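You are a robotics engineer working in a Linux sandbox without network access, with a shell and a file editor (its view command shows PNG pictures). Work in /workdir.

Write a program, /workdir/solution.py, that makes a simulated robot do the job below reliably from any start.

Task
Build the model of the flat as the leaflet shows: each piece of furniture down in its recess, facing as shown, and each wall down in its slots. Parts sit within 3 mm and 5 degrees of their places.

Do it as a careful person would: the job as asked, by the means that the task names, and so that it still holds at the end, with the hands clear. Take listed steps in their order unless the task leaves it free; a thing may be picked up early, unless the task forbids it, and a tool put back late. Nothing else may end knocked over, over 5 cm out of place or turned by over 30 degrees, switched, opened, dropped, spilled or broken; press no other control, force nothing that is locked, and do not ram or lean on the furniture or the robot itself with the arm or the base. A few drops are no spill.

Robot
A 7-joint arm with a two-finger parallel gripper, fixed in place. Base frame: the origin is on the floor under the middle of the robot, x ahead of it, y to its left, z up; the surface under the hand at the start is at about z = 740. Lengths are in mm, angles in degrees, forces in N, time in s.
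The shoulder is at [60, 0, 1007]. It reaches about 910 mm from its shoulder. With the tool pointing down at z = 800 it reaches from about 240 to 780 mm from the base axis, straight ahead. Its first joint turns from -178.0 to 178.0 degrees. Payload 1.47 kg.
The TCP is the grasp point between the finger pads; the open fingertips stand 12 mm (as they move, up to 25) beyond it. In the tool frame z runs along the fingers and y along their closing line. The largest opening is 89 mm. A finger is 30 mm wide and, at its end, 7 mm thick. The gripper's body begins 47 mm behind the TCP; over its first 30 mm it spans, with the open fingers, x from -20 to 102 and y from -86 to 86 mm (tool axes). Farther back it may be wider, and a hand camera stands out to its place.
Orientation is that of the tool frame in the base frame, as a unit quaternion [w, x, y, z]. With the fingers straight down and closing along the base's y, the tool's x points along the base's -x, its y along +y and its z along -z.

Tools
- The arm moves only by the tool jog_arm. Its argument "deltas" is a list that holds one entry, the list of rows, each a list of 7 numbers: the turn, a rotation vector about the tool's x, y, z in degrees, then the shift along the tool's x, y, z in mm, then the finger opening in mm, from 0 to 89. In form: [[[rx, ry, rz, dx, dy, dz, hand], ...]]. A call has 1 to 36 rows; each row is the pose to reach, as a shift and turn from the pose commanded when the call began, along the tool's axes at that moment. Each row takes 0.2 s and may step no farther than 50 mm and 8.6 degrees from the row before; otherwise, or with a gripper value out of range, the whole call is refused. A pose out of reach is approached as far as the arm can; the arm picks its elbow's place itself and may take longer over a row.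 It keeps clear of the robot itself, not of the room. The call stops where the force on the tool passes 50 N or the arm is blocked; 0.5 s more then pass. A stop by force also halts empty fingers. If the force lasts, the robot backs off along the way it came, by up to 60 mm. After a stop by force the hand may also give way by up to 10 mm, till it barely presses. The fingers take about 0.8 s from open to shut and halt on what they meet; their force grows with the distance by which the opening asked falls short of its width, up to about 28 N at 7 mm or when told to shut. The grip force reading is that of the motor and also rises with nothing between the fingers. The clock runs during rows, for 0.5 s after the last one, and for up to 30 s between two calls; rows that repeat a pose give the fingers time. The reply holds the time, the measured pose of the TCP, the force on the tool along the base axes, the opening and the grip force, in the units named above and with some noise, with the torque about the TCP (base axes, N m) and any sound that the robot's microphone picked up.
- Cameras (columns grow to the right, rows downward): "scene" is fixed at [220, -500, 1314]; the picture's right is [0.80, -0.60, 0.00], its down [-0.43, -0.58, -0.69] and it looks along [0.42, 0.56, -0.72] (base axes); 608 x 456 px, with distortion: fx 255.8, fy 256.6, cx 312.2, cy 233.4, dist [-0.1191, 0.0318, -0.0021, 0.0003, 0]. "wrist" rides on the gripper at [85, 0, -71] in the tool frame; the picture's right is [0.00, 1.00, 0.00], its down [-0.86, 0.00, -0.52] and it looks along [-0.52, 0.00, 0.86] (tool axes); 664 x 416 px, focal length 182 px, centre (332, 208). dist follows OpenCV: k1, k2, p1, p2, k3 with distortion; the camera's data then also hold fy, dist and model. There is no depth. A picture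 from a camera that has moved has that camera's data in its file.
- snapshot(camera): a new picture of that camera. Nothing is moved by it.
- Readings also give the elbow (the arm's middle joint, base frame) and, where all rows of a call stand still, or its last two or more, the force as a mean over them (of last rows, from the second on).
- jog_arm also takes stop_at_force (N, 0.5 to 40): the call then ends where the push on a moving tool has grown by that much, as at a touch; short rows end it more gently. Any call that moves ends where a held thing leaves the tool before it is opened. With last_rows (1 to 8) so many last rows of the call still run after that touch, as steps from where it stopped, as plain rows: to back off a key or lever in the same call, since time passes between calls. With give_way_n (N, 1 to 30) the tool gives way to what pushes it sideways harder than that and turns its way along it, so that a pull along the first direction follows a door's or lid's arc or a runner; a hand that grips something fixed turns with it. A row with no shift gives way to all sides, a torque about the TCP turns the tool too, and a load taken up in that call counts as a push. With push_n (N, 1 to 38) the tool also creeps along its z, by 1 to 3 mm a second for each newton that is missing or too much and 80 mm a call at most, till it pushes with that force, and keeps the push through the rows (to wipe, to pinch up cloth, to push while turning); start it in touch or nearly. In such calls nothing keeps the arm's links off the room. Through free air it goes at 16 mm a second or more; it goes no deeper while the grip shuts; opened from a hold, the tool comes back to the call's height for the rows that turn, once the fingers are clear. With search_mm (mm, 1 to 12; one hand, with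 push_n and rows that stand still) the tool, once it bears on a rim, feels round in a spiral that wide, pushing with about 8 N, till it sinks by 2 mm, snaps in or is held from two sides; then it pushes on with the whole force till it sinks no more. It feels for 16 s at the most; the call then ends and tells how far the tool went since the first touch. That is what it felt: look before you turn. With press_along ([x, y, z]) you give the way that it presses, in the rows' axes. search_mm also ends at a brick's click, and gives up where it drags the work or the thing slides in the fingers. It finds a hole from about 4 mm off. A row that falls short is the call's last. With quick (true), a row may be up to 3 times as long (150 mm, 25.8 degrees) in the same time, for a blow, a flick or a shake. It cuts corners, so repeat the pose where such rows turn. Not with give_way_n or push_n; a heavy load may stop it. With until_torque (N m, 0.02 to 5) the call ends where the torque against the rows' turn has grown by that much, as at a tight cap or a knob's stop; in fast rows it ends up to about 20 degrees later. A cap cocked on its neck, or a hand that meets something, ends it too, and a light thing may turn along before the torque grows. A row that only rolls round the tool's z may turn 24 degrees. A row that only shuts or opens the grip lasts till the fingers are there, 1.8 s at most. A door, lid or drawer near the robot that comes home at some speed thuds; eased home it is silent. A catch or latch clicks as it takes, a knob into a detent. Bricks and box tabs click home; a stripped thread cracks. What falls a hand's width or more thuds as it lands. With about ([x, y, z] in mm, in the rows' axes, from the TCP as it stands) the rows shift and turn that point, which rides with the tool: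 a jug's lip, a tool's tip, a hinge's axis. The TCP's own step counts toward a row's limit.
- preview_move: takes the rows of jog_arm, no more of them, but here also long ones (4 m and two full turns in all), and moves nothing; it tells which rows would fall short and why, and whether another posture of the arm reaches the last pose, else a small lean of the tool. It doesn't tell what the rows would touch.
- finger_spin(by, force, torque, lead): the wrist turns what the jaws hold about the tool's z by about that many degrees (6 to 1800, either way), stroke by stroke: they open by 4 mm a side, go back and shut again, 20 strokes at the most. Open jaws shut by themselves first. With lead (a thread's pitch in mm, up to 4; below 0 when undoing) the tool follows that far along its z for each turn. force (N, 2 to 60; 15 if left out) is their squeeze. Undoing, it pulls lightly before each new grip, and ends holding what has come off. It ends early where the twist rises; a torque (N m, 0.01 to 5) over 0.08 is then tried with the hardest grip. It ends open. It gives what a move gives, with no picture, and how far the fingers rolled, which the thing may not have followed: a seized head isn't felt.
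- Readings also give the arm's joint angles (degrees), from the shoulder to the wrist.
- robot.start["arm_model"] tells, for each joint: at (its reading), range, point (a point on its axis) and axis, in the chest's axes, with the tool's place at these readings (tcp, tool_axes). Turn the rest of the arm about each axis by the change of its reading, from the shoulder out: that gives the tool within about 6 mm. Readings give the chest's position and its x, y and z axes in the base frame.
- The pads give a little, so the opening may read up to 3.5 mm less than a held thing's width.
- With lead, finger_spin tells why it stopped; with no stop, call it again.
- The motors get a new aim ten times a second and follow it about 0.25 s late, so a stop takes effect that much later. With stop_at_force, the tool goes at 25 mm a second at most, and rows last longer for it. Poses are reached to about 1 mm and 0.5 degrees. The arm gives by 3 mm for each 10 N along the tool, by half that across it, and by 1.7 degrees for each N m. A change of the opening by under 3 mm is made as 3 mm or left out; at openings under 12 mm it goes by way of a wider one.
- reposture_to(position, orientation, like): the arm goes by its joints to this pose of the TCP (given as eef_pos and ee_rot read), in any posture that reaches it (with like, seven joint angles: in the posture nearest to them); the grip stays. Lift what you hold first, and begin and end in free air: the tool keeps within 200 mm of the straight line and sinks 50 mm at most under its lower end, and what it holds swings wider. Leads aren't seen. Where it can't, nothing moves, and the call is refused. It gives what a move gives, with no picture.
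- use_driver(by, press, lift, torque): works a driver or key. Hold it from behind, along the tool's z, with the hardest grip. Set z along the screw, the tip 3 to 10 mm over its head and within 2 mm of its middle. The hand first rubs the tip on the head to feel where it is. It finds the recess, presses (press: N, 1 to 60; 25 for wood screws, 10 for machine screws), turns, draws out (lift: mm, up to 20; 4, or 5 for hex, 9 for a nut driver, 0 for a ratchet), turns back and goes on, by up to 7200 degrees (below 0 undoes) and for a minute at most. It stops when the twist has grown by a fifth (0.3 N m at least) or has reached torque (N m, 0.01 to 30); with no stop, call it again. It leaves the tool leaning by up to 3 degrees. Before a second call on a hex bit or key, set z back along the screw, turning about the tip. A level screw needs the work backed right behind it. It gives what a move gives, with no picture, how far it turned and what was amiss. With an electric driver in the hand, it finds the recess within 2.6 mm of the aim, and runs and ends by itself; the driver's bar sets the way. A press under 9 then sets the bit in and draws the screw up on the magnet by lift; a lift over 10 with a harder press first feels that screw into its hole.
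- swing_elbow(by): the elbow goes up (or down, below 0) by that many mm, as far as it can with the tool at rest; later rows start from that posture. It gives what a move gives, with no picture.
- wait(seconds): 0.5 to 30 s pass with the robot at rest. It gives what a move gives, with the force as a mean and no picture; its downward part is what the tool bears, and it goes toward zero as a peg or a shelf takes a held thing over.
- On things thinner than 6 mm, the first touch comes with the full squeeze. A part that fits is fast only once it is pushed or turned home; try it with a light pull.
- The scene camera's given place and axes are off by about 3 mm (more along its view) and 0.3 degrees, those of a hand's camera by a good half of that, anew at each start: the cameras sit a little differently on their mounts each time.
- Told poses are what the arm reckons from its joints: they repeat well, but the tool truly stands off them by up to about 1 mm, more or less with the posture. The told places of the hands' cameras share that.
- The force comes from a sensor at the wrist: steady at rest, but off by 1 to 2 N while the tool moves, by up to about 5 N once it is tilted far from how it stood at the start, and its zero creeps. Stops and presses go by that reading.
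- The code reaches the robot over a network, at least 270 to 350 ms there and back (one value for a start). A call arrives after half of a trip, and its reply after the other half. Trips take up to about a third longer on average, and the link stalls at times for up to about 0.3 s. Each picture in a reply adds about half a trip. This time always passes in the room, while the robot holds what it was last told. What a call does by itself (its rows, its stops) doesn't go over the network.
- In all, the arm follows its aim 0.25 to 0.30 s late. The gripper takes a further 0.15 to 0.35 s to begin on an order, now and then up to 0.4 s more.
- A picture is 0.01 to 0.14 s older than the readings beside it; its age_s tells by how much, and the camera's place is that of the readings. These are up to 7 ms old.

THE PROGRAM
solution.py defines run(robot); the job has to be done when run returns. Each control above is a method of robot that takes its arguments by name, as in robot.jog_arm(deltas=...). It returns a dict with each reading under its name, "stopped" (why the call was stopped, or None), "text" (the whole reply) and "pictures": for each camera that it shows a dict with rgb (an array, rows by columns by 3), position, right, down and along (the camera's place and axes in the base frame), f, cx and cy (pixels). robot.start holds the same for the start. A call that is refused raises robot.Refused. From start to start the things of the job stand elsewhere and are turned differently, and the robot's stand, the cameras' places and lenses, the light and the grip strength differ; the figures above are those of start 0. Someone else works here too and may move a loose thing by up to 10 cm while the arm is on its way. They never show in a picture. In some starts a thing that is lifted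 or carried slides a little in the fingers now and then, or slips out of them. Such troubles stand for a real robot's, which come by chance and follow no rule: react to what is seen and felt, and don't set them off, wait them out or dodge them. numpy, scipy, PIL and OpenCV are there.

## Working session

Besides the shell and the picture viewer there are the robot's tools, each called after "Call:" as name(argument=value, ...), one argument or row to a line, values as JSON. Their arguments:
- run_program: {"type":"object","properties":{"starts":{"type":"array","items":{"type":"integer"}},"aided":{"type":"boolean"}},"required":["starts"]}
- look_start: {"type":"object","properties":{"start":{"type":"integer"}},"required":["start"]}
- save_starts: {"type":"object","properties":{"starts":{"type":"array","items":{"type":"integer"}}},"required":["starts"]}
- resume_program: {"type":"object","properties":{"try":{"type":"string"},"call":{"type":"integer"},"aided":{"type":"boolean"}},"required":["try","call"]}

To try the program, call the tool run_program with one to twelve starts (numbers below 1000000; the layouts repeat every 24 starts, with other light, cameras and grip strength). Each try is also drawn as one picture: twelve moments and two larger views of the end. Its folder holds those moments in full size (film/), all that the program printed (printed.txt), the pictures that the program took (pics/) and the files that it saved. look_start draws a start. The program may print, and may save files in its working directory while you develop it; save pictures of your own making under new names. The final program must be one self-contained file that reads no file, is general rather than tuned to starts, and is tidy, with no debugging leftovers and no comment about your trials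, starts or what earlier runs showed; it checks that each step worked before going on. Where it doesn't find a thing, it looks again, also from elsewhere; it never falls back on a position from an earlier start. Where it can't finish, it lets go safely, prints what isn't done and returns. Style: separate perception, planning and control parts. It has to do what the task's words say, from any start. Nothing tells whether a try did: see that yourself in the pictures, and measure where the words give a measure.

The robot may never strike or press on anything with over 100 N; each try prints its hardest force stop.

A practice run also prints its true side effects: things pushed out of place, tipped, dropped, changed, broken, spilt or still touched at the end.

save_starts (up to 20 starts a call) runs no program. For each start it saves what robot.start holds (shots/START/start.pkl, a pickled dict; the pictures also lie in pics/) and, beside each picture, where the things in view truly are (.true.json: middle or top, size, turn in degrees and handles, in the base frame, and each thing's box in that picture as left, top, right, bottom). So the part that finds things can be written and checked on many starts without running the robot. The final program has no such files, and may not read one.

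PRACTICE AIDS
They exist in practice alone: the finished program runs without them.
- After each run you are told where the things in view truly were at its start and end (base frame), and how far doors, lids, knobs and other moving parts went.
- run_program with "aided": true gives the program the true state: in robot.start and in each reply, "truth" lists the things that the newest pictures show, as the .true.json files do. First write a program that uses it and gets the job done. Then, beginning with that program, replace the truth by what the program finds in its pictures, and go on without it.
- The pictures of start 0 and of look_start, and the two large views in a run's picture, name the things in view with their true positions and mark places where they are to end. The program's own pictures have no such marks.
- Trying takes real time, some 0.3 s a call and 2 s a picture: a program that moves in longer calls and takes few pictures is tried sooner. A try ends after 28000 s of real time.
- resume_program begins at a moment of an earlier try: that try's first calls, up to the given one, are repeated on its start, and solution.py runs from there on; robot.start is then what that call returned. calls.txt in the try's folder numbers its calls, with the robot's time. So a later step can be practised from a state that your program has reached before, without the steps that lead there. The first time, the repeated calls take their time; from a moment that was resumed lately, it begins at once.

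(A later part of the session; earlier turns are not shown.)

```bash
cd /workdir; cat src/e_planning.py src/f_control.py
```

```text
# ======================================================================================
# Planning: reach and routes
# ======================================================================================

SHOULDER = np.array([60.0, 0.0, 1007.0])
UPPER_ARM, FOREARM, HAND = np.array([52.5, 0, 293]), np.array([-77.5, 0, 342.5]), np.array([-76, 0, 247])


def tool_pose(position, bearing, tilt=0.0):
    """The hand pointing down with its camera toward `bearing`, then tilted so that the
    fingers point that way too."""
    return shift(*position) @ turn(z=bearing) @ turn(x=180) @ turn(y=tilt)


def tool_at(joints):
    a, b, c, d, e, f, g = joints
    return (shift(*SHOULDER) @ turn(z=a) @ turn(y=b) @ turn(z=c) @ shift(*UPPER_ARM) @ turn(y=d)
            @ shift(*FOREARM) @ turn(z=e) @ turn(y=f) @ shift(*HAND) @ turn(z=g + 180))


def posture(tool, spare=6.0):
    """The joint angles for this pose with the elbow up, or None where it is out of reach."""
    upper, fore = np.linalg.norm(UPPER_ARM), np.linalg.norm(FOREARM)
    along = tool[:3, 2]
    flange = tool[:3, 3] - HAND[2] * along - SHOULDER
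    forward = flange
    for _ in range(4):
        wrist = flange + HAND[0] * unit(forward - (forward @ along) * along)
        span, azimuth = np.linalg.norm(wrist), np.arctan2(wrist[1], wrist[0])
        at_shoulder, at_elbow = np.arccos(np.clip(
            [(upper ** 2 + span ** 2 - fore ** 2) / (2 * upper * span),
             (upper ** 2 + fore ** 2 - span ** 2) / (2 * upper * fore)], -1, 1))
        shoulder = np.arccos(wrist[2] / span) - at_shoulder - np.arcsin(UPPER_ARM[0] / upper)
        elbow = np.pi - at_elbow + np.arcsin(UPPER_ARM[0] / upper) - np.arcsin(FOREARM[0] / fore)
        forward = np.r_[np.sin(shoulder + elbow) * np.array([np.cos(azimuth), np.sin(azimuth)]),
                        np.cos(shoulder + elbow)]
    azimuth, shoulder, elbow = np.degrees([azimuth, shoulder, elbow])
    hand = (turn(y=-shoulder - elbow) @ turn(z=-azimuth) @ tool)[:3, :3]
    swivel, bend, roll = np.degrees([np.arctan2(hand[1, 2], hand[0, 2]), np.arccos(np.clip(hand[2, 2], -1, 1)),
                                     np.arctan2(hand[2, 1], -hand[2, 0])])
    if span > upper + fore - spare or np.hypot(*wrist[:2]) < 90 or elbow > 172 or bend < 12 or abs(swivel) > 110:
        return None
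    return np.array([azimuth, shoulder, 0.0, elbow, swivel, bend, wrap(roll + 180)])


def strain(joints):
    """A cost for postures near the arm's limits."""
    return max(0, abs(joints[6]) - 155) / 8 + max(0, 50 - joints[3]) / 15 + max(0, 25 - joints[5]) / 10


def line(start, goal, step=45.0, swing=8.0):
    """Poses from start to goal, straight and evenly spaced."""
    distance, angle = apart(start, goal)
    count = max(1, int(np.ceil(max(distance / step, angle / swing))))
    return [between(start, goal, (k + 1) / count) for k in range(count)]


def keeps_clear(poses, body, obstacles, margin):
    """Whether the body keeps the margin all the way, or near the ends what those allow."""
    first, last = (body.at(pose).gap(obstacles, margin) - 0.5 for pose in (poses[0], poses[-1]))
    for pose in poses[1:-1]:
        need = min(margin, *(gap + 0.2 * sum(apart(pose, end)) * (margin > 10)
                             for gap, end in [(first, poses[0]), (last, poses[-1])]))
        if body.at(pose).gap(obstacles, margin + 1) < need:
            return False
    return True


def slide_is_clear(start, goal, body, obstacles):
    poses = [start] + line(start, goal, 12, 4)
    return (keeps_clear(poses, body, obstacles, 6)
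            and all(posture(pose, 2) is not None for pose in poses[3::3]))


def swing_is_clear(first, last, body, obstacles):
    """The same for a move by the joints, from one posture to another."""
    count = int(np.abs(last - first) @ [3, 3, 1, 2, 1, 1, 1] / 10) + 3
    return keeps_clear([tool_at(joints) for joints in np.linspace(first, last, count)], body, obstacles, 22)


def perch(pose, height):
    """The pose lifted to a height, and drawn toward the arm as far as reach asks."""
    pose = raised(pose, max(0, height - pose[2, 3]))
    inward = unit((SHOULDER - pose[:3, 3]) * [1, 1, 0])
    for distance in range(0, 200, 20):
        drawn = shift(*(distance * inward)) @ pose
        if posture(drawn) is not None:
            return drawn
    return None


def route(start, joints, goal, body, obstacles):
    """Legs from start to goal, each (straight, pose); the others go by the joints."""
    distance, angle = apart(start, goal)
    if distance < 130 and angle < 25 and slide_is_clear(start, goal, body, obstacles):
        return [(True, goal)]
    low = min(start[2, 3], goal[2, 3])
    for via_hub, height in itertools.product((False, True), low + np.array([0, 40, 80, 120, 160, 210, 270])):
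        first, last = perch(start, height), perch(goal, height)
        if first is None or last is None:
            continue
        moved = [apart(a, b)[0] > 1 for a, b in [(start, first), (last, goal)]]
        stops = [posture(first) if moved[0] else joints, posture(last)]
        if via_hub:
            azimuth, roll = np.mean(stops, axis=0)[[0, 6]]
            stops.insert(1, np.array([azimuth, -22, 0, 125, 0, 77, roll]))
        if (all(swing_is_clear(a, b, body, obstacles) for a, b in zip(stops, stops[1:]))
                and slide_is_clear(start, first, body, obstacles) and slide_is_clear(last, goal, body, obstacles)):
            return ([(True, first)] * moved[0] + [(False, tool_at(stops[1]))] * via_hub + [(False, last)]
                    + [(True, goal)] * moved[1])
    return None


# ======================================================================================
# Planning: places to look from
# ======================================================================================

def lookouts(points, distance, scene, wish, joints, *without):
    """Hand poses from which the points are seen, the best first.

    `wish` gives a cost for the direction from their middle to the camera.
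    """
    point, options = points.mean(0), []
    for bearing, tilt, off, farther in itertools.product(
            range(0, 360, 15), range(-20, 51, 10), (19, 5), (1, 1.25, 1.6)):
        ahead = CAMERA[:3, 3] + distance * farther * turn(y=-off)[:3, 2]
        tool = tool_pose(point, bearing, tilt) @ shift(*-ahead)
        toward = unit(carry(tool, CAMERA[:3, 3]) - point)
        options.append((wish(toward) + 3 * (farther - 1) + abs(tilt) / 60 + (off < 19) / 4, tool))
    ranked = []
    for cost, tool in sorted(options, key=lambda option: option[0]):
        if len(ranked) > 150 or cost == np.inf:
            break
        angles = posture(tool, 10)
        if angles is not None:
            ranked.append((cost + strain(angles) + abs(angles[6] - joints[6]) / 400, tool))
    obstacles, screens, hand = scene.obstacles() + scene.unsure(), scene.screens(*without), hand_boxes(WIDEST)
    for _, tool in sorted(ranked, key=lambda option: option[0]):
        if (hand.at(tool).gap(obstacles, 30) > 22
                and not screens.hide(points, carry(tool, CAMERA[:3, 3])).any()):
            yield tool


def from_above(toward):
    return 4 * (1 - toward[2])


def from_side(direction, slant):
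    """The wish to look from this level direction, slanting by this much from the vertical."""
    best = np.sin(np.radians(slant)) * unit(direction) + np.cos(np.radians(slant)) * UP
    return lambda toward: 4 * np.linalg.norm(toward - best)


def either_side(direction, slant):
    near, far = from_side(direction, slant), from_side(-direction, slant)
    return lambda toward: min(near(toward), far(toward) + 0.5)


def squarely_from(direction):
    """The wish to see an upright face well, or not at all."""
    wish = from_side(direction, 50)
    return lambda toward: wish(toward) if toward @ direction > 0.42 else np.inf


# ======================================================================================
# Planning: grasps and goals
# ======================================================================================

@dataclass
class Move:
    """How to take a part and where to put it.

    `grip` is the tool's pose in the part's frame. A far part is taken with the hand askew, in
    the pose `approach`, and turns into the grip as the fingers shut.
    """
    part: Part
    grip: np.ndarray
    approach: np.ndarray
    width: float
    cost: float
    opening: float = WIDEST
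    goal: np.ndarray = None
    seat: np.ndarray = None

    @property
    def skew(self):
        return apart(self.grip, self.approach)[1]


GRIP_LIMIT = 82.0
# A lean of the hand is a tilt about the closing line, a roll across it and a turn about the vertical.
UPRIGHT_LEANS = [(tilt, 0, 0) for tilt in (0, 10, -10, 20, -20)]
STEEP_LEANS = [(tilt, 0, 0) for tilt in (0, 15, -15, -25, 30, 40, 50, 65)]
FAR_LEANS = list(itertools.product((0, 20, 35, 50), (0, -8, 8, -15, 15), (0, -25, 25)))


def upright_frame(shape, pose):
    """A level frame under the part, along its own axes, and its size in that frame."""
    axes = pose[:3, :3]
    level_axis = axes[:, np.argsort(np.abs(axes[2]) > 0.7, kind="stable")[0]]
    frame = turn(z=np.degrees(np.arctan2(level_axis[1], level_axis[0])))
    corners = carry(inverse(frame) @ pose, shape.hull.corners())
    low, high = corners.min(0), corners.max(0)
    return frame @ shift(*(low + high)[:2] / 2, low[2]), high - low


def squared(in_hand, part):
    """A part's pose in the hand, once the pads have set its faces square to themselves."""
    across = in_hand[1, :3]
    across = across * [1, 1, 0] if part.is_round and abs(across[2]) < 0.7 else np.eye(3)[np.abs(across).argmax()] * across
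    correction = turn(*np.degrees(np.cross(in_hand[:3, :3] @ unit(across), [0, 1, 0])))
    pivot = np.array([0, 0, 10.0])
    return shift(*pivot) @ correction @ shift(*-pivot) @ in_hand


PAD = np.array(list(itertools.product(spread(-15, 15, 3), [0], spread(-33, 0, 3))))


def pad_contact(shape, grip, width):
    """The area on which both pads bear, and its middle in the part's frame."""
    pads = [carry(grip, PAD + [0, side * (width / 2 - 0.6), tip_reach(width)]) for side in (-1, 1)]
    both = (shape.colour_at(pads[0]) != "") & (shape.colour_at(pads[1]) != "")
    return 9.0 * both.sum(), np.mean(pads, axis=0)[both].mean(0) if both.any() else np.zeros(3)


def grips(part, pose, leans, sunk):
    """The ways to take a part, the cheapest first. The fingertips stay `sunk` above its underside."""
    shape, found = part.shape, []
    frame, size = upright_frame(shape, pose)
    bearings = range(0, 360, 30 if part.is_round and abs(pose[2, 2]) > 0.9 else 90)
    for bearing, (tilt, roll, yaw) in itertools.product(bearings, leans):
        base = inverse(pose) @ frame @ turn(z=bearing)
        length = size[0] if bearing % 180 == 0 else size[1]
        width = shape.size[np.abs(base[:3, 1]).argmax()]
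        if width > GRIP_LIMIT:
            continue
        lowest = sunk + 3 + np.abs(np.sin(np.radians([tilt, roll]))) @ [15, width / 2 + 16]
        heights = {max(lowest, size[2] - depth) for depth in ((30, 20) if part.is_wall else (45, 32, 18))}
        reach = max(0, length / 2 - (30 if part.is_wall else 12))
        offsets = [0] + [side * offset for offset in (12, 24, 40, 60, 80, 100) for side in (-1, 1) if offset <= reach]
        for height, offset in itertools.product(heights, offsets):
            upright = base @ tool_pose((offset, 0, height), 0, tilt) @ shift(z=-tip_reach(width))
            grip = inverse(squared(inverse(upright), part))
            area, middle = pad_contact(shape, grip, width)
            if area < 170 or hand_boxes(width + 3).at(grip).gap(shape.blocks, 2) < 0.5:
                continue
            end = carry(inverse(grip @ CAMERA) @ base, [length / 2, 0, size[2]])
            cost = (abs(tilt) / 12 + abs(roll) / 4 + abs(yaw) / 10 + 250 / area + 2.5 * (width > length + 1) + 3 * (end[1] < -end[2])
                    + np.linalg.norm(((middle - shape.hull.centres[0]) @ base[:3, :3])[:2]) / (50 if part.is_wall else 15))
            pads = base @ shift(*carry(inverse(base), middle))
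            approach = pads @ turn(z=yaw) @ turn(x=roll) @ inverse(pads) @ (upright if roll or yaw else grip)
            found.append(Move(part, grip, approach, width, cost))
    return sorted(found, key=lambda move: move.cost)


def hover_height(part, pose, tool, opening):
    """How far to raise the tool for its fingers to pass over the part."""
    top = carry(pose, part.shape.hull.corners())[:, 2].max()
    return top + 10 - finger_boxes(opening).at(tool).corners()[:, 2].min()


def approach_cost(tool, rise, openings, obstacles, least):
    """The cost of coming straight down to this pose, and the best of the openings for it."""
    angles = posture(tool)
    if angles is None or posture(raised(tool, rise)) is None:
        return np.inf, None
    best = (np.inf, None)
    for rank, opening in enumerate(openings):
        hand = hand_boxes(opening)
        gap = min(hand.at(raised(tool, up)).gap(obstacles, 8) for up in np.arange(0, rise + 10, 20))
        if gap >= least:
            best = min(best, (strain(angles) + 0.3 * rank + (8 - gap) / 4, opening))
        if gap >= 8:
            break
    return best


def plan_move(part, scene, goals, leans, sunk=0.0, without=()):
    """The cheapest way to take a loose part to one of the goals, each (cost, pose)."""
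    pose, best = scene.loose[part], None
    things, floors = scene.parts(part, *without) + scene.stands().grown(4), scene.floors()
    for move in grips(part, pose, leans, sunk):
        limit = np.inf if best is None else best.cost
        if move.cost >= limit:
            break
        tool, closed = pose @ move.approach, hand_boxes(move.width)
        openings = sorted({min(WIDEST, move.width + 0.8 * move.skew + more) for more in (18, 12, 8)}, reverse=True)
        if posture(tool) is None or closed.at(tool).gap(floors, 3) < 2:
            continue
        if move.skew > 1 and (hand_boxes(openings[0]).at(tool).gap(floors, 3) < 2 or openings[-1] == WIDEST
                              or part.shape.hull.at(tool @ inverse(move.grip)).gap(things, 5) < 4):
            continue
        rise = 115 if part.is_wall else hover_height(part, pose, tool, move.width)
        cost, opening = approach_cost(tool, rise, openings, things + floors.grown([0, 0, -6]), 2)
        for goal_cost, goal in goals:
            if move.cost + cost + goal_cost >= limit:
                break
            if (goal @ move.grip)[2, 2] > -0.4 or closed.at(goal @ move.grip).gap(floors, 3) < 2:
                continue
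            last, _ = approach_cost(goal @ move.grip, 115 if part.is_wall else 45,
                                    [min(WIDEST, move.width + 7)], things, 1.5)
            if move.cost + cost + goal_cost + last < limit:
                limit = move.cost + cost + goal_cost + last
                best = replace(move, cost=limit, opening=opening, goal=goal)
    return best


def plan_install(part, scene, without=()):
    goals = [(0.0, scene.plate @ seat) for seat in part.seats()]
    move = plan_move(part, scene, goals, UPRIGHT_LEANS, part.depth, without)
    return move and replace(move, seat=inverse(scene.plate) @ move.goal)


def way_in(part, seat, scene):
    """How far to the side a part comes down to keep off its neighbours, and from what height."""
    others = scene.parts(part).at(inverse(scene.plate))
    body = part.shape.hull.at(raised(seat, part.depth + 3))
    side = min(itertools.product((0, -2, 2, -4, 4), repeat=2),
               key=lambda xy: 0.1 * np.hypot(*xy) - body.at(shift(*xy)).gap(others, 5))
    height = next(up for up in range(30, 300, 10) if body.at(shift(*side, up)).gap(others, 30) > 22)
    return np.array(side, float), height


def free_spots(things, scene, near, count=8):
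    """Places on the table with room round them, within easy reach and near a pose; each with a cost."""
    probe, spots = Boxes.spanning((-1, 1, -1, 1, 0, 150)), []
    x0, x1, y0, y1 = np.add(TABLE_AREA, [50, -50, 50, -50])
    for x, y in itertools.product(spread(x0, x1, 25), spread(y0, y1, 25)):
        spot = scene.table @ shift(x, y, TABLE_TOP)
        reach = np.hypot(*(spot[:3, 3] - SHOULDER)[:2])
        room = probe.at(spot).gap(things, 90) if 300 < reach < 710 else 0
        if room > 28:
            cost = apart(spot, near)[0] / 200 + max(0, reach - 560) / 40 + max(0, y0 + 50 - y) / 25
            spots.append((cost + (90 - room) / 15, cost, spot))
    chosen = []
    for _, cost, spot in sorted(spots, key=lambda option: option[0]):
        if len(chosen) < count and all(apart(spot, other)[0] > 60 for _, other in chosen):
            chosen.append((cost, spot))
    return chosen


def free_poses(part, scene, rests):
    """Poses on the table in which the part rests clear of everything, each with a cost."""
    things, poses = scene.screens(part), []
    for (cost, spot), yaw, rest in itertools.product(
            free_spots(things, scene, scene.loose[part]), range(0, 360, 30), rests):
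        pose = spot @ turn(z=yaw) @ rest
        room = part.shape.hull.at(pose).gap(things, 50)
        if room > 12 and carry(inverse(scene.table) @ pose, part.shape.hull.corners())[:, 1].min() > TABLE_AREA[2] + 15:
            poses.append((cost + (50 - room) / 12, pose))
    return sorted(poses, key=lambda option: option[0])


def turns_left(shape, pose):
    """How many quarter turns in the hand it takes to stand the shape upright."""
    axis = np.abs(pose[2, :3]).argmax()
    if axis == 2:
        return 0 if pose[2, 2] > 0 else 2
    return 1 if shape.size[1 - axis] <= GRIP_LIMIT else 2


def plan_set_aside(part, scene, without=()):
    """A move to a free place on the table. A part that has fallen over gets nearer to upright."""
    wanted = max(0, turns_left(part.shape, scene.loose[part]) - 1)
    rests = [resting(part.shape, way) for way in ALL_WAYS if turns_left(part.shape, way) == wanted]
    if part.is_round:
        rests = [rest @ turn(z=yaw) for rest in rests for yaw in range(0, 360, 90)]
    goals = free_poses(part, scene, rests)
    return (plan_move(part, scene, goals, STEEP_LEANS, without=without)
            or plan_move(part, scene, goals, FAR_LEANS, without=without))


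def plan_next(part, scene, ready):
    """The next move toward seating a part: to its seat if it is `ready`, else to a better place,
    else a move that takes a neighbour out of the way."""
    def own_move(without=()):
        move = plan_install(part, scene, without) if ready else None
        return move or (None if part.is_wall else plan_set_aside(part, scene, without))

    move = own_move()
    neighbours = sorted((other for other in scene.loose if other is not part and not other.is_wall),
                        key=lambda other: apart(scene.loose[other], scene.loose[part])[0])
    for count in range(1, min(4, len(neighbours)) + 1):
        if move is None and own_move(neighbours[:count]):
            move = next(filter(None, (plan_set_aside(other, scene) for other in neighbours[count - 1::-1])), None)
    return move


# ======================================================================================
# Control
# ======================================================================================

class Trouble(Exception):
    """A step didn't work."""


class Arm:
    """The arm's controls, in terms of poses in the base frame."""

    def __init__(self, robot):
        self.robot = robot
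        self.mount, self.offsets, self.settled = np.eye(4), [], True
        self._note(robot.start)
        self.aim, self.ask = self.pose, self.opening

    def _note(self, reply):
        w, x, y, z = reply["ee_rot"]
        self.pose = shift(*reply["eef_pos"])
        self.pose[:3, :3] = Rotation.from_quat([x, y, z, w]).as_matrix()
        self.opening, self.joints = reply["opening"], np.array(reply["joint angles"], float)
        self.force = np.array(reply.get("mean force", reply["force"]), float)
        self.stopped, self.text = reply["stopped"], reply["text"]
        log("    stop:", self.stopped[:110], self.force) if self.stopped else None
        if self.stopped and "left the tool" in self.stopped:
            self.aim = self.pose
            raise Trouble("the part slipped out of the fingers")

    def _aim_after_stop(self, path):
        """A touch leaves the aim on the path, as far along as the tool got."""
        if "row's line" not in self.text:
            return self.pose
        fine = [pose for a, b in zip(path, path[1:]) for pose in [a] + line(a, b, 0.1, 0.1)]
        return min(fine, key=lambda pose: np.linalg.norm((pose - self.pose)[:3, 3]))

    def follow(self, poses, **guards):
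        """Runs through closely spaced poses. Tells whether it got to the last one."""
        self.settled = True
        for first in range(0, len(poses), 18):
            path = poses[first:first + 18]
            rows = [[*map(float, untwist(inverse(self.aim) @ pose)), float(self.ask)] for pose in path]
            self._note(self.robot.jog_arm(deltas=[rows], **guards))
            if self.stopped:
                self.aim = self._aim_after_stop([self.aim] + path)
                return False
            self.aim = path[-1]
        return True

    def go(self, goal, step=30.0, **guards):
        return self.follow(line(self.aim, goal, step, 6.0) + [goal], **guards)

    def rest(self, rows=2):
        return self.follow([self.aim] * rows)

    def set_opening(self, opening):
        opening = float(np.clip(opening, 0, WIDEST))
        if opening != self.ask or abs(opening - self.opening) > 3:
            self.ask = opening
            self.rest(3)

    def reposture(self, goal):
        """Goes to the pose by the joints, elbow up."""
        x, y, z, w = map(float, Rotation.from_matrix(goal[:3, :3]).as_quat())
        self.settled = False
        try:
            self._note(self.robot.reposture_to(
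                position=[float(v) for v in goal[:3, 3]], orientation=[w, x, y, z],
                like=[float(angle) for angle in posture(goal, -50)]))
        except self.robot.Refused:
            return self._swing(goal)
        self.aim = self.pose if self.stopped else goal
        return not self.stopped

    def _swing(self, goal):
        """Takes the way that the joints would take, in short straight steps."""
        log("  swing by rows")
        stops = [self.aim, *map(tool_at, np.linspace(self.joints, posture(goal, -50), 12)[1:-1]), goal]
        return self.follow([pose for a, b in zip(stops, stops[1:]) for pose in line(a, b, 30, 6)] + [goal])

    def look(self, camera="wrist"):
        if not self.settled:
            self.rest(1)
        picture = self.robot.snapshot(camera=camera)["pictures"][camera]
        if camera == "scene":
            return View(picture)
        return self._wrist_view(picture)

    def _wrist_view(self, picture):
        """The camera's told place is tied to the hand's, so that both tell of the same room."""
        self.offsets.append(np.array(picture["position"]) - carry(self.pose, CAMERA[:3, 3]))
        view = View(dict(picture, position=picture["position"] - np.median(self.offsets, axis=0)))
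        view.put_on_hand(self.opening, self.mount)
        return view
```

```bash
cd /workdir; cat src/a_geometry.py src/b_kit.py src/b_parts.py src/b_zhand.py
```

```text
"""Builds the model flat: furniture into its recesses, then the walls into their slots.

Parts: geometry, the kit (what the leaflet shows), perception, planning, control, the job.
Lengths are in mm, angles in degrees, forces in N. Poses are 4 x 4 matrices.
"""
import copy
import itertools
from dataclasses import dataclass, field, replace

import cv2
import numpy as np
from scipy import ndimage
from scipy.optimize import least_squares, linear_sum_assignment
from scipy.spatial.transform import Rotation

# ======================================================================================
# Geometry
# ======================================================================================

UP = np.array([0.0, 0.0, 1.0])


def shift(x=0.0, y=0.0, z=0.0):
    pose = np.eye(4)
    pose[:3, 3] = x, y, z
    return pose


def turn(x=0.0, y=0.0, z=0.0):
    """The pose that turns by this rotation vector."""
    pose = np.eye(4)
    pose[:3, :3] = cv2.Rodrigues(np.radians([float(x), float(y), float(z)]))[0]
    return pose


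def twist(step):
    """The pose for a rotation vector and a shift, given as six numbers."""
    return shift(*step[3:]) @ turn(*step[:3])


def untwist(pose):
    return np.r_[Rotation.from_matrix(pose[:3, :3]).as_rotvec(degrees=True), pose[:3, 3]]


def inverse(pose):
    return np.linalg.inv(pose)


def carry(pose, points):
    return np.asarray(points, float) @ pose[:3, :3].T + pose[:3, 3]


def heading(pose):
    return float(np.degrees(np.arctan2(pose[1, 0], pose[0, 0])))


def lean(pose):
    """The angle between the pose's z axis and the vertical."""
    return float(np.degrees(np.arccos(np.clip(pose[2, 2], -1, 1))))


def level(pose, z=None):
    """The upright pose nearest to this one, if wanted at another height."""
    return shift(pose[0, 3], pose[1, 3], pose[2, 3] if z is None else z) @ turn(z=heading(pose))


def apart(a, b):
    """The distance and the angle between two poses."""
    step = untwist(inverse(a) @ b)
    return float(np.linalg.norm(step[3:])), float(np.linalg.norm(step[:3]))


def between(a, b, part):
    return a @ twist(untwist(inverse(a) @ b) * part)


def spun(shape, pose, yaw):
    """The shape's pose turned about the vertical through its middle."""
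    middle = carry(pose, shape.hull.centres[0])
    return shift(*middle) @ turn(z=yaw) @ shift(*-middle) @ pose


def resting(shape, way):
    """The shape turned in this way, with its middle over the origin and its underside at z = 0."""
    corners = carry(way, shape.hull.corners())
    return shift(*-corners.mean(0)[:2], -corners[:, 2].min()) @ way


def displacement(shape, a, b):
    """How far the shape's corners move at the most, from one pose to the other."""
    corners = shape.hull.corners()
    return float(np.linalg.norm(carry(a, corners) - carry(b, corners), axis=1).max())


def unit(vectors):
    return vectors / np.maximum(np.linalg.norm(vectors, axis=-1, keepdims=True), 1e-9)


def wrap(angle):
    return (angle + 180) % 360 - 180


def raised(pose, by):
    return shift(z=by) @ pose


def spread(low, high, step):
    """Evenly spaced numbers between two ends, about a step apart."""
    count = max(1, int(round((high - low) / step)))
    return low + (np.arange(count) + 0.5) * (high - low) / count


class Boxes:
    """A set of oriented boxes, for lines of sight and for clearances."""

    def __init__(self, axes=(), centres=(), halves=()):
        self.axes = np.reshape(axes, (-1, 3, 3)).astype(float)
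        self.centres = np.reshape(centres, (-1, 3)).astype(float)
        self.halves = np.reshape(halves, (-1, 3)).astype(float)

    @classmethod
    def spanning(cls, *spans):
        """Boxes along the axes, each given as x0, x1, y0, y1, z0, z1."""
        spans = np.reshape(spans, (-1, 3, 2)).astype(float)
        return cls([np.eye(3)] * len(spans), spans.mean(2), np.abs(np.diff(spans)[..., 0]) / 2)

    def __len__(self):
        return len(self.centres)

    def __add__(self, other):
        return Boxes(np.r_[self.axes, other.axes], np.r_[self.centres, other.centres],
                     np.r_[self.halves, other.halves])

    def at(self, pose):
        return Boxes(pose[:3, :3] @ self.axes, carry(pose, self.centres), self.halves)

    def grown(self, margin):
        return Boxes(self.axes, self.centres, np.maximum(self.halves + margin, 0.01))

    def corners(self):
        signs = np.array(list(itertools.product((-1, 1), repeat=3)))
        reach = np.einsum("bij,bkj->bki", self.axes, self.halves[:, None] * signs)
        return (self.centres[:, None] + reach).reshape(-1, 3)

    def hide(self, points, eye):
        """Which of the points can't be seen from the eye."""
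        if not len(self) or not len(points):
            return np.zeros(len(points), bool)
        start = np.einsum("bi,bij->bj", eye - self.centres, self.axes)[:, None]
        way = (points - eye) @ self.axes
        way = np.where(np.abs(way) < 1e-9, 1e-9, way)
        middle, reach = -start / way, self.halves[:, None] / np.abs(way)
        enter, leave = (middle - reach).max(2), (middle + reach).min(2)
        return ((enter < leave) & (leave > 0) & (enter < 1)).any(0)

    def gap(self, other, far=60.0):
        """The clearance to other boxes, at most `far`; below zero where they overlap."""
        if not len(self) or not len(other):
            return far
        offset = other.centres[None] - self.centres[:, None]
        radii = np.linalg.norm(self.halves, axis=1)[:, None] + np.linalg.norm(other.halves, axis=1)
        i, j = np.nonzero(np.linalg.norm(offset, axis=2) - radii < far)
        if not len(i):
            return far
        a, b = self.axes[i].transpose(0, 2, 1), other.axes[j].transpose(0, 2, 1)
        crossed = np.cross(a[:, :, None], b[:, None]).reshape(-1, 9, 3)
        ways = unit(np.concatenate([a, b, crossed], 1))
        extent = (np.abs(ways @ self.axes[i]) @ self.halves[i][..., None]
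                  + np.abs(ways @ other.axes[j]) @ other.halves[j][..., None])[..., 0]
        gaps = np.abs(ways @ offset[i, j][..., None])[..., 0] - extent
        gaps[np.linalg.norm(ways, axis=2) < 0.5] = -np.inf
        return float(min(far, gaps.max(1).min()))


# ======================================================================================
# The kit: the parts' shapes, and their places as the leaflet shows them
# ======================================================================================

class Shape:
    """A thing made of coloured blocks (colour, x0, x1, y0, y1, z0, z1), standing on z = 0.

    Its front looks along -y. `paint` lies flush in the blocks' faces. From these come the
    sample points on its edges and faces that pictures are compared with.
    """

    def __init__(self, blocks, paint=(), step=3.0):
        self.blocks = Boxes.spanning(*[block[1:] for block in blocks])
        corners = self.blocks.corners()
        self.low, self.high = corners.min(0), corners.max(0)
        self.size = self.high - self.low
        self.hull = Boxes.spanning(np.c_[self.low, self.high])
        self.colour_names = np.array([block[0] for block in [*blocks, *paint]] + [""])
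        self.spans = np.reshape([block[1:] for block in [*blocks, *paint]], (-1, 3, 2))
        self.edge_points, self.edge_ways = self._sample_edges(step)
        self.edge_light = np.zeros_like(self.edge_ways)
        self.face_points, self.face_normals, self.face_colours = self._sample_faces(step)

    def colour_at(self, points):
        inside = ((points[:, None] > self.spans[..., 0])
                  & (points[:, None] < self.spans[..., 1])).all(2)
        last = inside.shape[1] - 1 - inside[:, ::-1].argmax(1)
        return self.colour_names[np.where(inside[:, :len(self.blocks)].any(1), last, -1)]

    def _sample_edges(self, step):
        points, ways, axes = [], [], np.eye(3)
        for span, (a, b, c) in itertools.product(self.spans, [(0, 1, 2), (1, 2, 0), (2, 0, 1)]):
            if span[a, 1] - span[a, 0] < 4:
                continue
            for u, v in itertools.product(span[b], span[c]):
                line = np.outer(spread(span[a, 0] + 1, span[a, 1] - 1, min(step, np.ptp(span[a]) / 8)), axes[a])
                line += u * axes[b] + v * axes[c]
                around = np.array([self.colour_at(line + 0.1 * (i * axes[b] + j * axes[c]))
                                   for i in (-1, 1) for j in (-1, 1)]).T
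                real = [list(row).count("") % 2 == 1 or ("" in row and len(set(row)) > 2)
                        for row in around]
                points += list(line[real])
                ways += [axes[a]] * sum(real)
        points, first = np.unique(np.round(points, 2), axis=0, return_index=True)
        return points, np.array(ways)[first]

    def _sample_faces(self, step):
        points, normals = [], []
        for span, axis, side in itertools.product(self.spans[:len(self.blocks)], range(3), (0, 1)):
            ticks = [[span[k, side]] if k == axis else spread(*span[k], step) for k in range(3)]
            grid = np.array(list(itertools.product(*ticks)))
            normal = np.eye(3)[axis] * (2 * side - 1)
            bare = grid[self.colour_at(grid + 0.1 * normal) == ""]
            points += list(bare)
            normals += [normal] * len(bare)
        points, normals = np.array(points), np.array(normals)
        return points, normals, self.colour_at(points - 0.1 * normals)


RECESSES = [(-85, 103, 120, 24), (-105, 40, 80, 32), (15, 80, 24, 70), (62, 104, 38, 22),
            (122, 75, 46, 80), (119, -20, 52, 24), (10, -69, 34, 88), (-137, -75, 16, 70),
            (60, -105, 34, 20), (130, -82, 30, 66)]
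ROUND_RECESS = (-65, -70, 14)
SLOTS = [(-153, 65.5, 5.7, 83), (-153, -71.5, 5.7, 71), (153, 0, 5.7, 200), (0, 123, 260, 5.7),
         (-72.5, -123, 135, 5.7), (75, -123, 90, 5.7), (35, 76.5, 5.7, 61), (35, -57.5, 5.7, 99),
         (46, -40, 10, 5.7), (118, -40, 46, 5.7)]
PLATE_SIZE = (340, 280, 27.3)
FLOOR_SIZE = (312, 252)
PLAY = 0.4


class Plate:
    """The model's base. Its origin is the middle of its top, x to the right, y to the back."""

    def __init__(self):
        length, width, height = PLATE_SIZE
        self.blocks = self.hull = Boxes.spanning(
            (-length / 2, length / 2, -width / 2, width / 2, -height, 0))
        holes = np.concatenate([self._outline(*hole, PLAY) for hole in RECESSES + SLOTS] + [self._circle()])
        holes = holes[(np.abs(holes[:, 0] + holes[:, 1])[:, :2] < np.divide(FLOOR_SIZE, 2)).all(1)]
        floor, rim = self._outline(0, 0, *FLOOR_SIZE, 0), self._outline(0, 0, length, width, 0)
        floor = floor[self.brightness(*(floor[:, 0] - 3 * floor[:, 1]).T[:2]) > 0.5]
        self.edge_points, outward = np.concatenate([holes, floor, rim]).transpose(1, 0, 2)
        self.edge_ways = np.cross(UP, outward)
        self.edge_light = outward * np.repeat([1, -1, 0], [len(holes), len(floor), len(rim)])[:, None]

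    @staticmethod
    def _outline(x, y, length, width, more):
        """Points on a rectangle, each with the way out of it."""
        samples = []
        for axis, sign in itertools.product((0, 1), (-1, 1)):
            outward, along = np.eye(3)[axis] * sign, np.eye(3)[1 - axis]
            across, reach = (length, width)[axis] / 2 + more, (width, length)[axis] / 2 - 1.5
            samples += [([x, y, 0] + outward * across + along * place, outward) for place in spread(-reach, reach, 4)]
        return np.array(samples)

    @staticmethod
    def _circle():
        x, y, radius = ROUND_RECESS
        angles = spread(0, 2 * np.pi, 0.3)
        outward = np.c_[np.cos(angles), np.sin(angles), 0 * angles]
        return np.stack([[x, y, 0] + outward * (radius + PLAY), outward], 1)

    @staticmethod
    def brightness(x, y):
        """How light the empty plate is at these places, from 0 to 1."""
        floor = (np.abs(x) < FLOOR_SIZE[0] / 2) & (np.abs(y) < FLOOR_SIZE[1] / 2)
        light = np.where(floor, np.where(x < 35, 1.0, np.where(y > -40, 0.8, 0.6)), 0.3)
        for cx, cy, length, width in RECESSES + SLOTS:
            light[(np.abs(x - cx) < length / 2) & (np.abs(y - cy) < width / 2)] = 0.1
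        light[np.hypot(x - ROUND_RECESS[0], y - ROUND_RECESS[1]) < ROUND_RECESS[2]] = 0.1
        return light


PLATE = Plate()


class Drum(Shape):
    """An upright cylinder with a top of another colour."""

    def __init__(self, radius, height, side, top, step=3.0):
        super().__init__([(top, -radius, radius, -radius, radius, 0, height)])
        stave = Boxes.spanning((-0.96 * radius, 0.96 * radius, -radius / 4, radius / 4, 0, height))
        self.blocks = sum((stave.at(turn(z=yaw)) for yaw in range(0, 180, 30)), Boxes())
        angles = spread(0, 2 * np.pi, step / radius)
        ring = np.c_[np.cos(angles), np.sin(angles), 0 * angles]
        self.edge_points = np.r_[radius * ring + height * UP, (radius - 0.4) * ring + 0.5 * UP]
        self.edge_ways = np.cross(UP, np.r_[ring, ring])
        self.edge_light = np.zeros_like(self.edge_ways)
        lid = self.face_points[self.face_normals[:, 2] > 0]
        lid = lid[np.hypot(lid[:, 0], lid[:, 1]) < radius - 1]
        levels = spread(0, height - 2, step)
        self.face_points = np.concatenate([lid] + [radius * ring + z * UP for z in levels])
        self.face_normals = np.concatenate([[UP] * len(lid)] + [ring] * len(levels))
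        self.face_colours = np.array([top] * len(lid) + [side] * len(ring) * len(levels))


def cabinet(colour, length, depth, height, worktop=0.0, more=(), paint=()):
    x, y = length / 2, depth / 2
    blocks = [(colour, -x, x, -y, y, 0, height - worktop)]
    if worktop:
        blocks.append(("white", -x, x, -y, y, height - worktop, height))
    return Shape([*blocks, *more], paint)


class Wall(Shape):
    """A wall from its tabs (x0, x1), its door (x0, x1) and its windows (x0, x1, z0, z1).

    Its top is a dark strip within a thin white rim; the strip's edges are those that show.
    """

    def __init__(self, length, tabs, door=None, windows=()):
        end = length / 2
        spans = [(-end, end, TAB, 100)] if door is None else [
            (-end, door[0], TAB, 100), (*door, 91, 100), (door[1], end, TAB, 100)]
        spans += [(*tab, 0, TAB) for tab in tabs]
        paint = [("pane", x0, x1, -3, 3, z0, z1) for x0, x1, z0, z1 in windows]
        paint.append(("slate", 0.4 - end, end - 0.4, -2.6, 2.6, 99.5, 100))
        super().__init__([("white", x0, x1, -3, 3, z0, z1) for x0, x1, z0, z1 in spans], paint, step=4.0)
        points, ways = self.edge_points, self.edge_ways
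        top = points[:, 2] > 99.9
        keep = np.where(top, (np.abs(points[:, :2]) < [end - 0.1, 2.9]).all(1), ways[:, 1] == 0)
        self.edge_points, self.edge_ways = points[keep], ways[keep]
        self.edge_light = (np.abs(np.cross(UP, ways)) * np.sign(points) * top[:, None])[keep]


@dataclass(eq=False)
class Part:
    """A part of the kit, and where it belongs on the plate."""
    name: str
    shape: Shape
    place: tuple
    turns: tuple = (0,)
    handles: tuple = ()

    @property
    def depth(self):
        """How far it stands in the plate."""
        return TAB if self.is_wall else RECESS_DEPTH

    @property
    def is_wall(self):
        return isinstance(self.shape, Wall)

    @property
    def is_round(self):
        return isinstance(self.shape, Drum)

    def seats(self):
        """The poses on the plate in which it faces as shown."""
        x, y, yaw = self.place
        return [shift(x, y, -self.depth) @ turn(z=yaw + more) for more in self.turns]


TAB = 12.0
RECESS_DEPTH = 6.3
PARTS = [
    Part("kitchen counter", cabinet("blue", 120, 24, 41.4, 2, paint=[
        ("black", -45, -19, -9, 9, 41, 41.4), ("black", -40, -20, -12, -11, 13, 32)]), (-85, 103, 0)),
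    Part("kitchen island", cabinet("blue", 80, 32, 41.4, 2, paint=[
        ("grey", 8, 28, -12, 4, 41, 41.4)]), (-105, 40, 180)),
    Part("tv unit", cabinet("pale", 70, 16, 24, more=[("black", -23.5, 23.5, 2, 5, 25, 50)]),
         (-137, -75, 90)),
    Part("coffee table", Drum(14, 23, "yellow", "white"), (-65, -70, 0), tuple(range(0, 360, 15))),
    Part("sofa", cabinet("navy", 88, 34, 23.5, more=[
        ("navy", -44, 44, 8, 17, 23.5, 33.3), ("navy", -44, -36.5, -17, 8, 23.5, 30.2),
        ("navy", 36.5, 44, -17, 8, 23.5, 30.2)]), (10, -69, -90)),
    Part("desk", cabinet("orange", 38, 22, 34, more=[("black", -11, 11, 4, 7, 34.3, 49.5)]),
         (62, 104, 0)),
    Part("washstand", cabinet("green", 34, 20, 39.4, 2, paint=[("grey", -9, 9, -6, 6, 39, 39.4)]),
         (60, -105, 180), handles=((-8.5, 31), (8.5, 31))),
    Part("bathtub", Shape([
        ("white", -33, 33, -15, 15, 0, 16.5), ("white", -33, 33, -15, -11, 16.5, 28),
        ("white", -33, 33, 11, 15, 16.5, 28), ("white", -33, -29, -11, 11, 16.5, 28),
        ("white", 29, 33, -11, 11, 16.5, 28)], [("teal", -29.2, 29.2, -11.2, 11.2, 15.5, 27.8)]),
         (130, -82, 90), (0, 180)),
    Part("bed", cabinet("oak", 46, 80, 20, more=[
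        ("oak", -23, 23, 37, 40, 20, 40), ("grey", -21.5, 21.5, -38.5, 20.5, 20, 27),
        ("white", -21.5, 21.5, 20.5, 35, 20, 26)]), (122, 75, 0)),
    Part("wardrobe", cabinet("brown", 52, 24, 82), (119, -20, 180), handles=((-13, 46.5), (13, 46.5))),
    Part("larder", cabinet("blue", 70, 24, 86), (15, 80, -90),
         handles=((-23.3, 46), (0, 46), (23.3, 46))),
    Part("long inner wall", Wall(238, [(-107, -8), (46, 107)], door=(2, 36)), (35, 0, 90)),
    Part("short inner wall", Wall(110, [(-53, -43), (1, 47)], door=(-39, -7)), (94, -40, 0)),
    Part("side wall", Wall(238, [(-100, 100)], windows=[(-24, 24, 58, 86)]), (153, 0, 90), (0, 180)),
    Part("entrance wall", Wall(238, [(-107, -36), (24, 107)], door=(-28, 16)), (-153, 0, 90)),
    Part("balcony wall", Wall(312, [(-140, -5), (30, 120)], windows=[(-136, 15, 22, 90)]), (0, -123, 0)),
    Part("back wall", Wall(312, [(-130, 130)], windows=[(-106, -54, 58, 90), (54, 106, 58, 90)]),
         (0, 123, 0), (0, 180)),
]
FURNITURE = [part for part in PARTS if not part.is_wall]
WALLS = [part for part in PARTS if part.is_wall]
RACK_LIFT, RACK_DEPTH = 8.0, 24.0
RACK_ROWS = [(110, 100), (238, 60), (238, 20), (238, -20), (312, -60), (312, -100)]
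RACK = Boxes.spanning((-128, 128, -105, 105, -RACK_LIFT, RACK_DEPTH))
LEAFLET = Shape([("white", -210, 210, 2, 6, 5, 305)], step=12.0)
LEAFLET_LEAN = turn(x=-30)
LEAFLET_BULK = (Boxes.spanning((-212, 212, -2, 30, -4, 310)).at(LEAFLET_LEAN)
                + Boxes.spanning((-212, 212, 75, 170, 0, 130)))


# ======================================================================================
# The hand's shape
# ======================================================================================

WIDEST = 89.0
CAMERA = shift(85, 0, -70) @ turn(y=-31.13) @ turn(z=90)


def tip_reach(opening):
    """How far the fingertips stand beyond the TCP."""
    return float(np.interp(opening, [0, 6, 16, 24, 34, 46, 55, 70, 89],
                           [24.1, 24.6, 25.1, 25.1, 24.5, 23.2, 21.8, 18.5, 12.2]))


def finger_boxes(opening):
    tip, inner = tip_reach(opening), opening / 2
    spans = []
    for side in (-1, 1):
        for half, near, far, low, high in [(15.5, 0, 7, 0, 40), (8.5, 7, 11.5, 9, 40),
                                           (13, 1, 19, 38, 66), (9, 17, 34, 43, 72),
                                           (9, 32, 50, 52, 92)]:
            spans.append((-half, half, side * (inner + near), side * (inner + far),
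                          tip - high, tip - low))
    return Boxes.spanning(*spans)


PALM = Boxes.spanning((-26, 35, -52, 52, -100, -46.5))
HAND_BODY = PALM + Boxes.spanning((-40, 40, -52, 52, -190, -85), (-62, -30, -22, 22, -128, -83),
                                  (35, 80, -10, 10, -128, -78), (76, 112, -18, 18, -102, -58),
                                  (-55, 55, -55, 55, -300, -190))


def hand_boxes(opening):
    return finger_boxes(opening) + HAND_BODY


def hand_outline(opening):
    """What of the hand stands in the wrist camera's way, with room for the mount's play."""
    return (finger_boxes(opening) + PALM).grown(np.array([2.5, 2.0, 2.5]))
```

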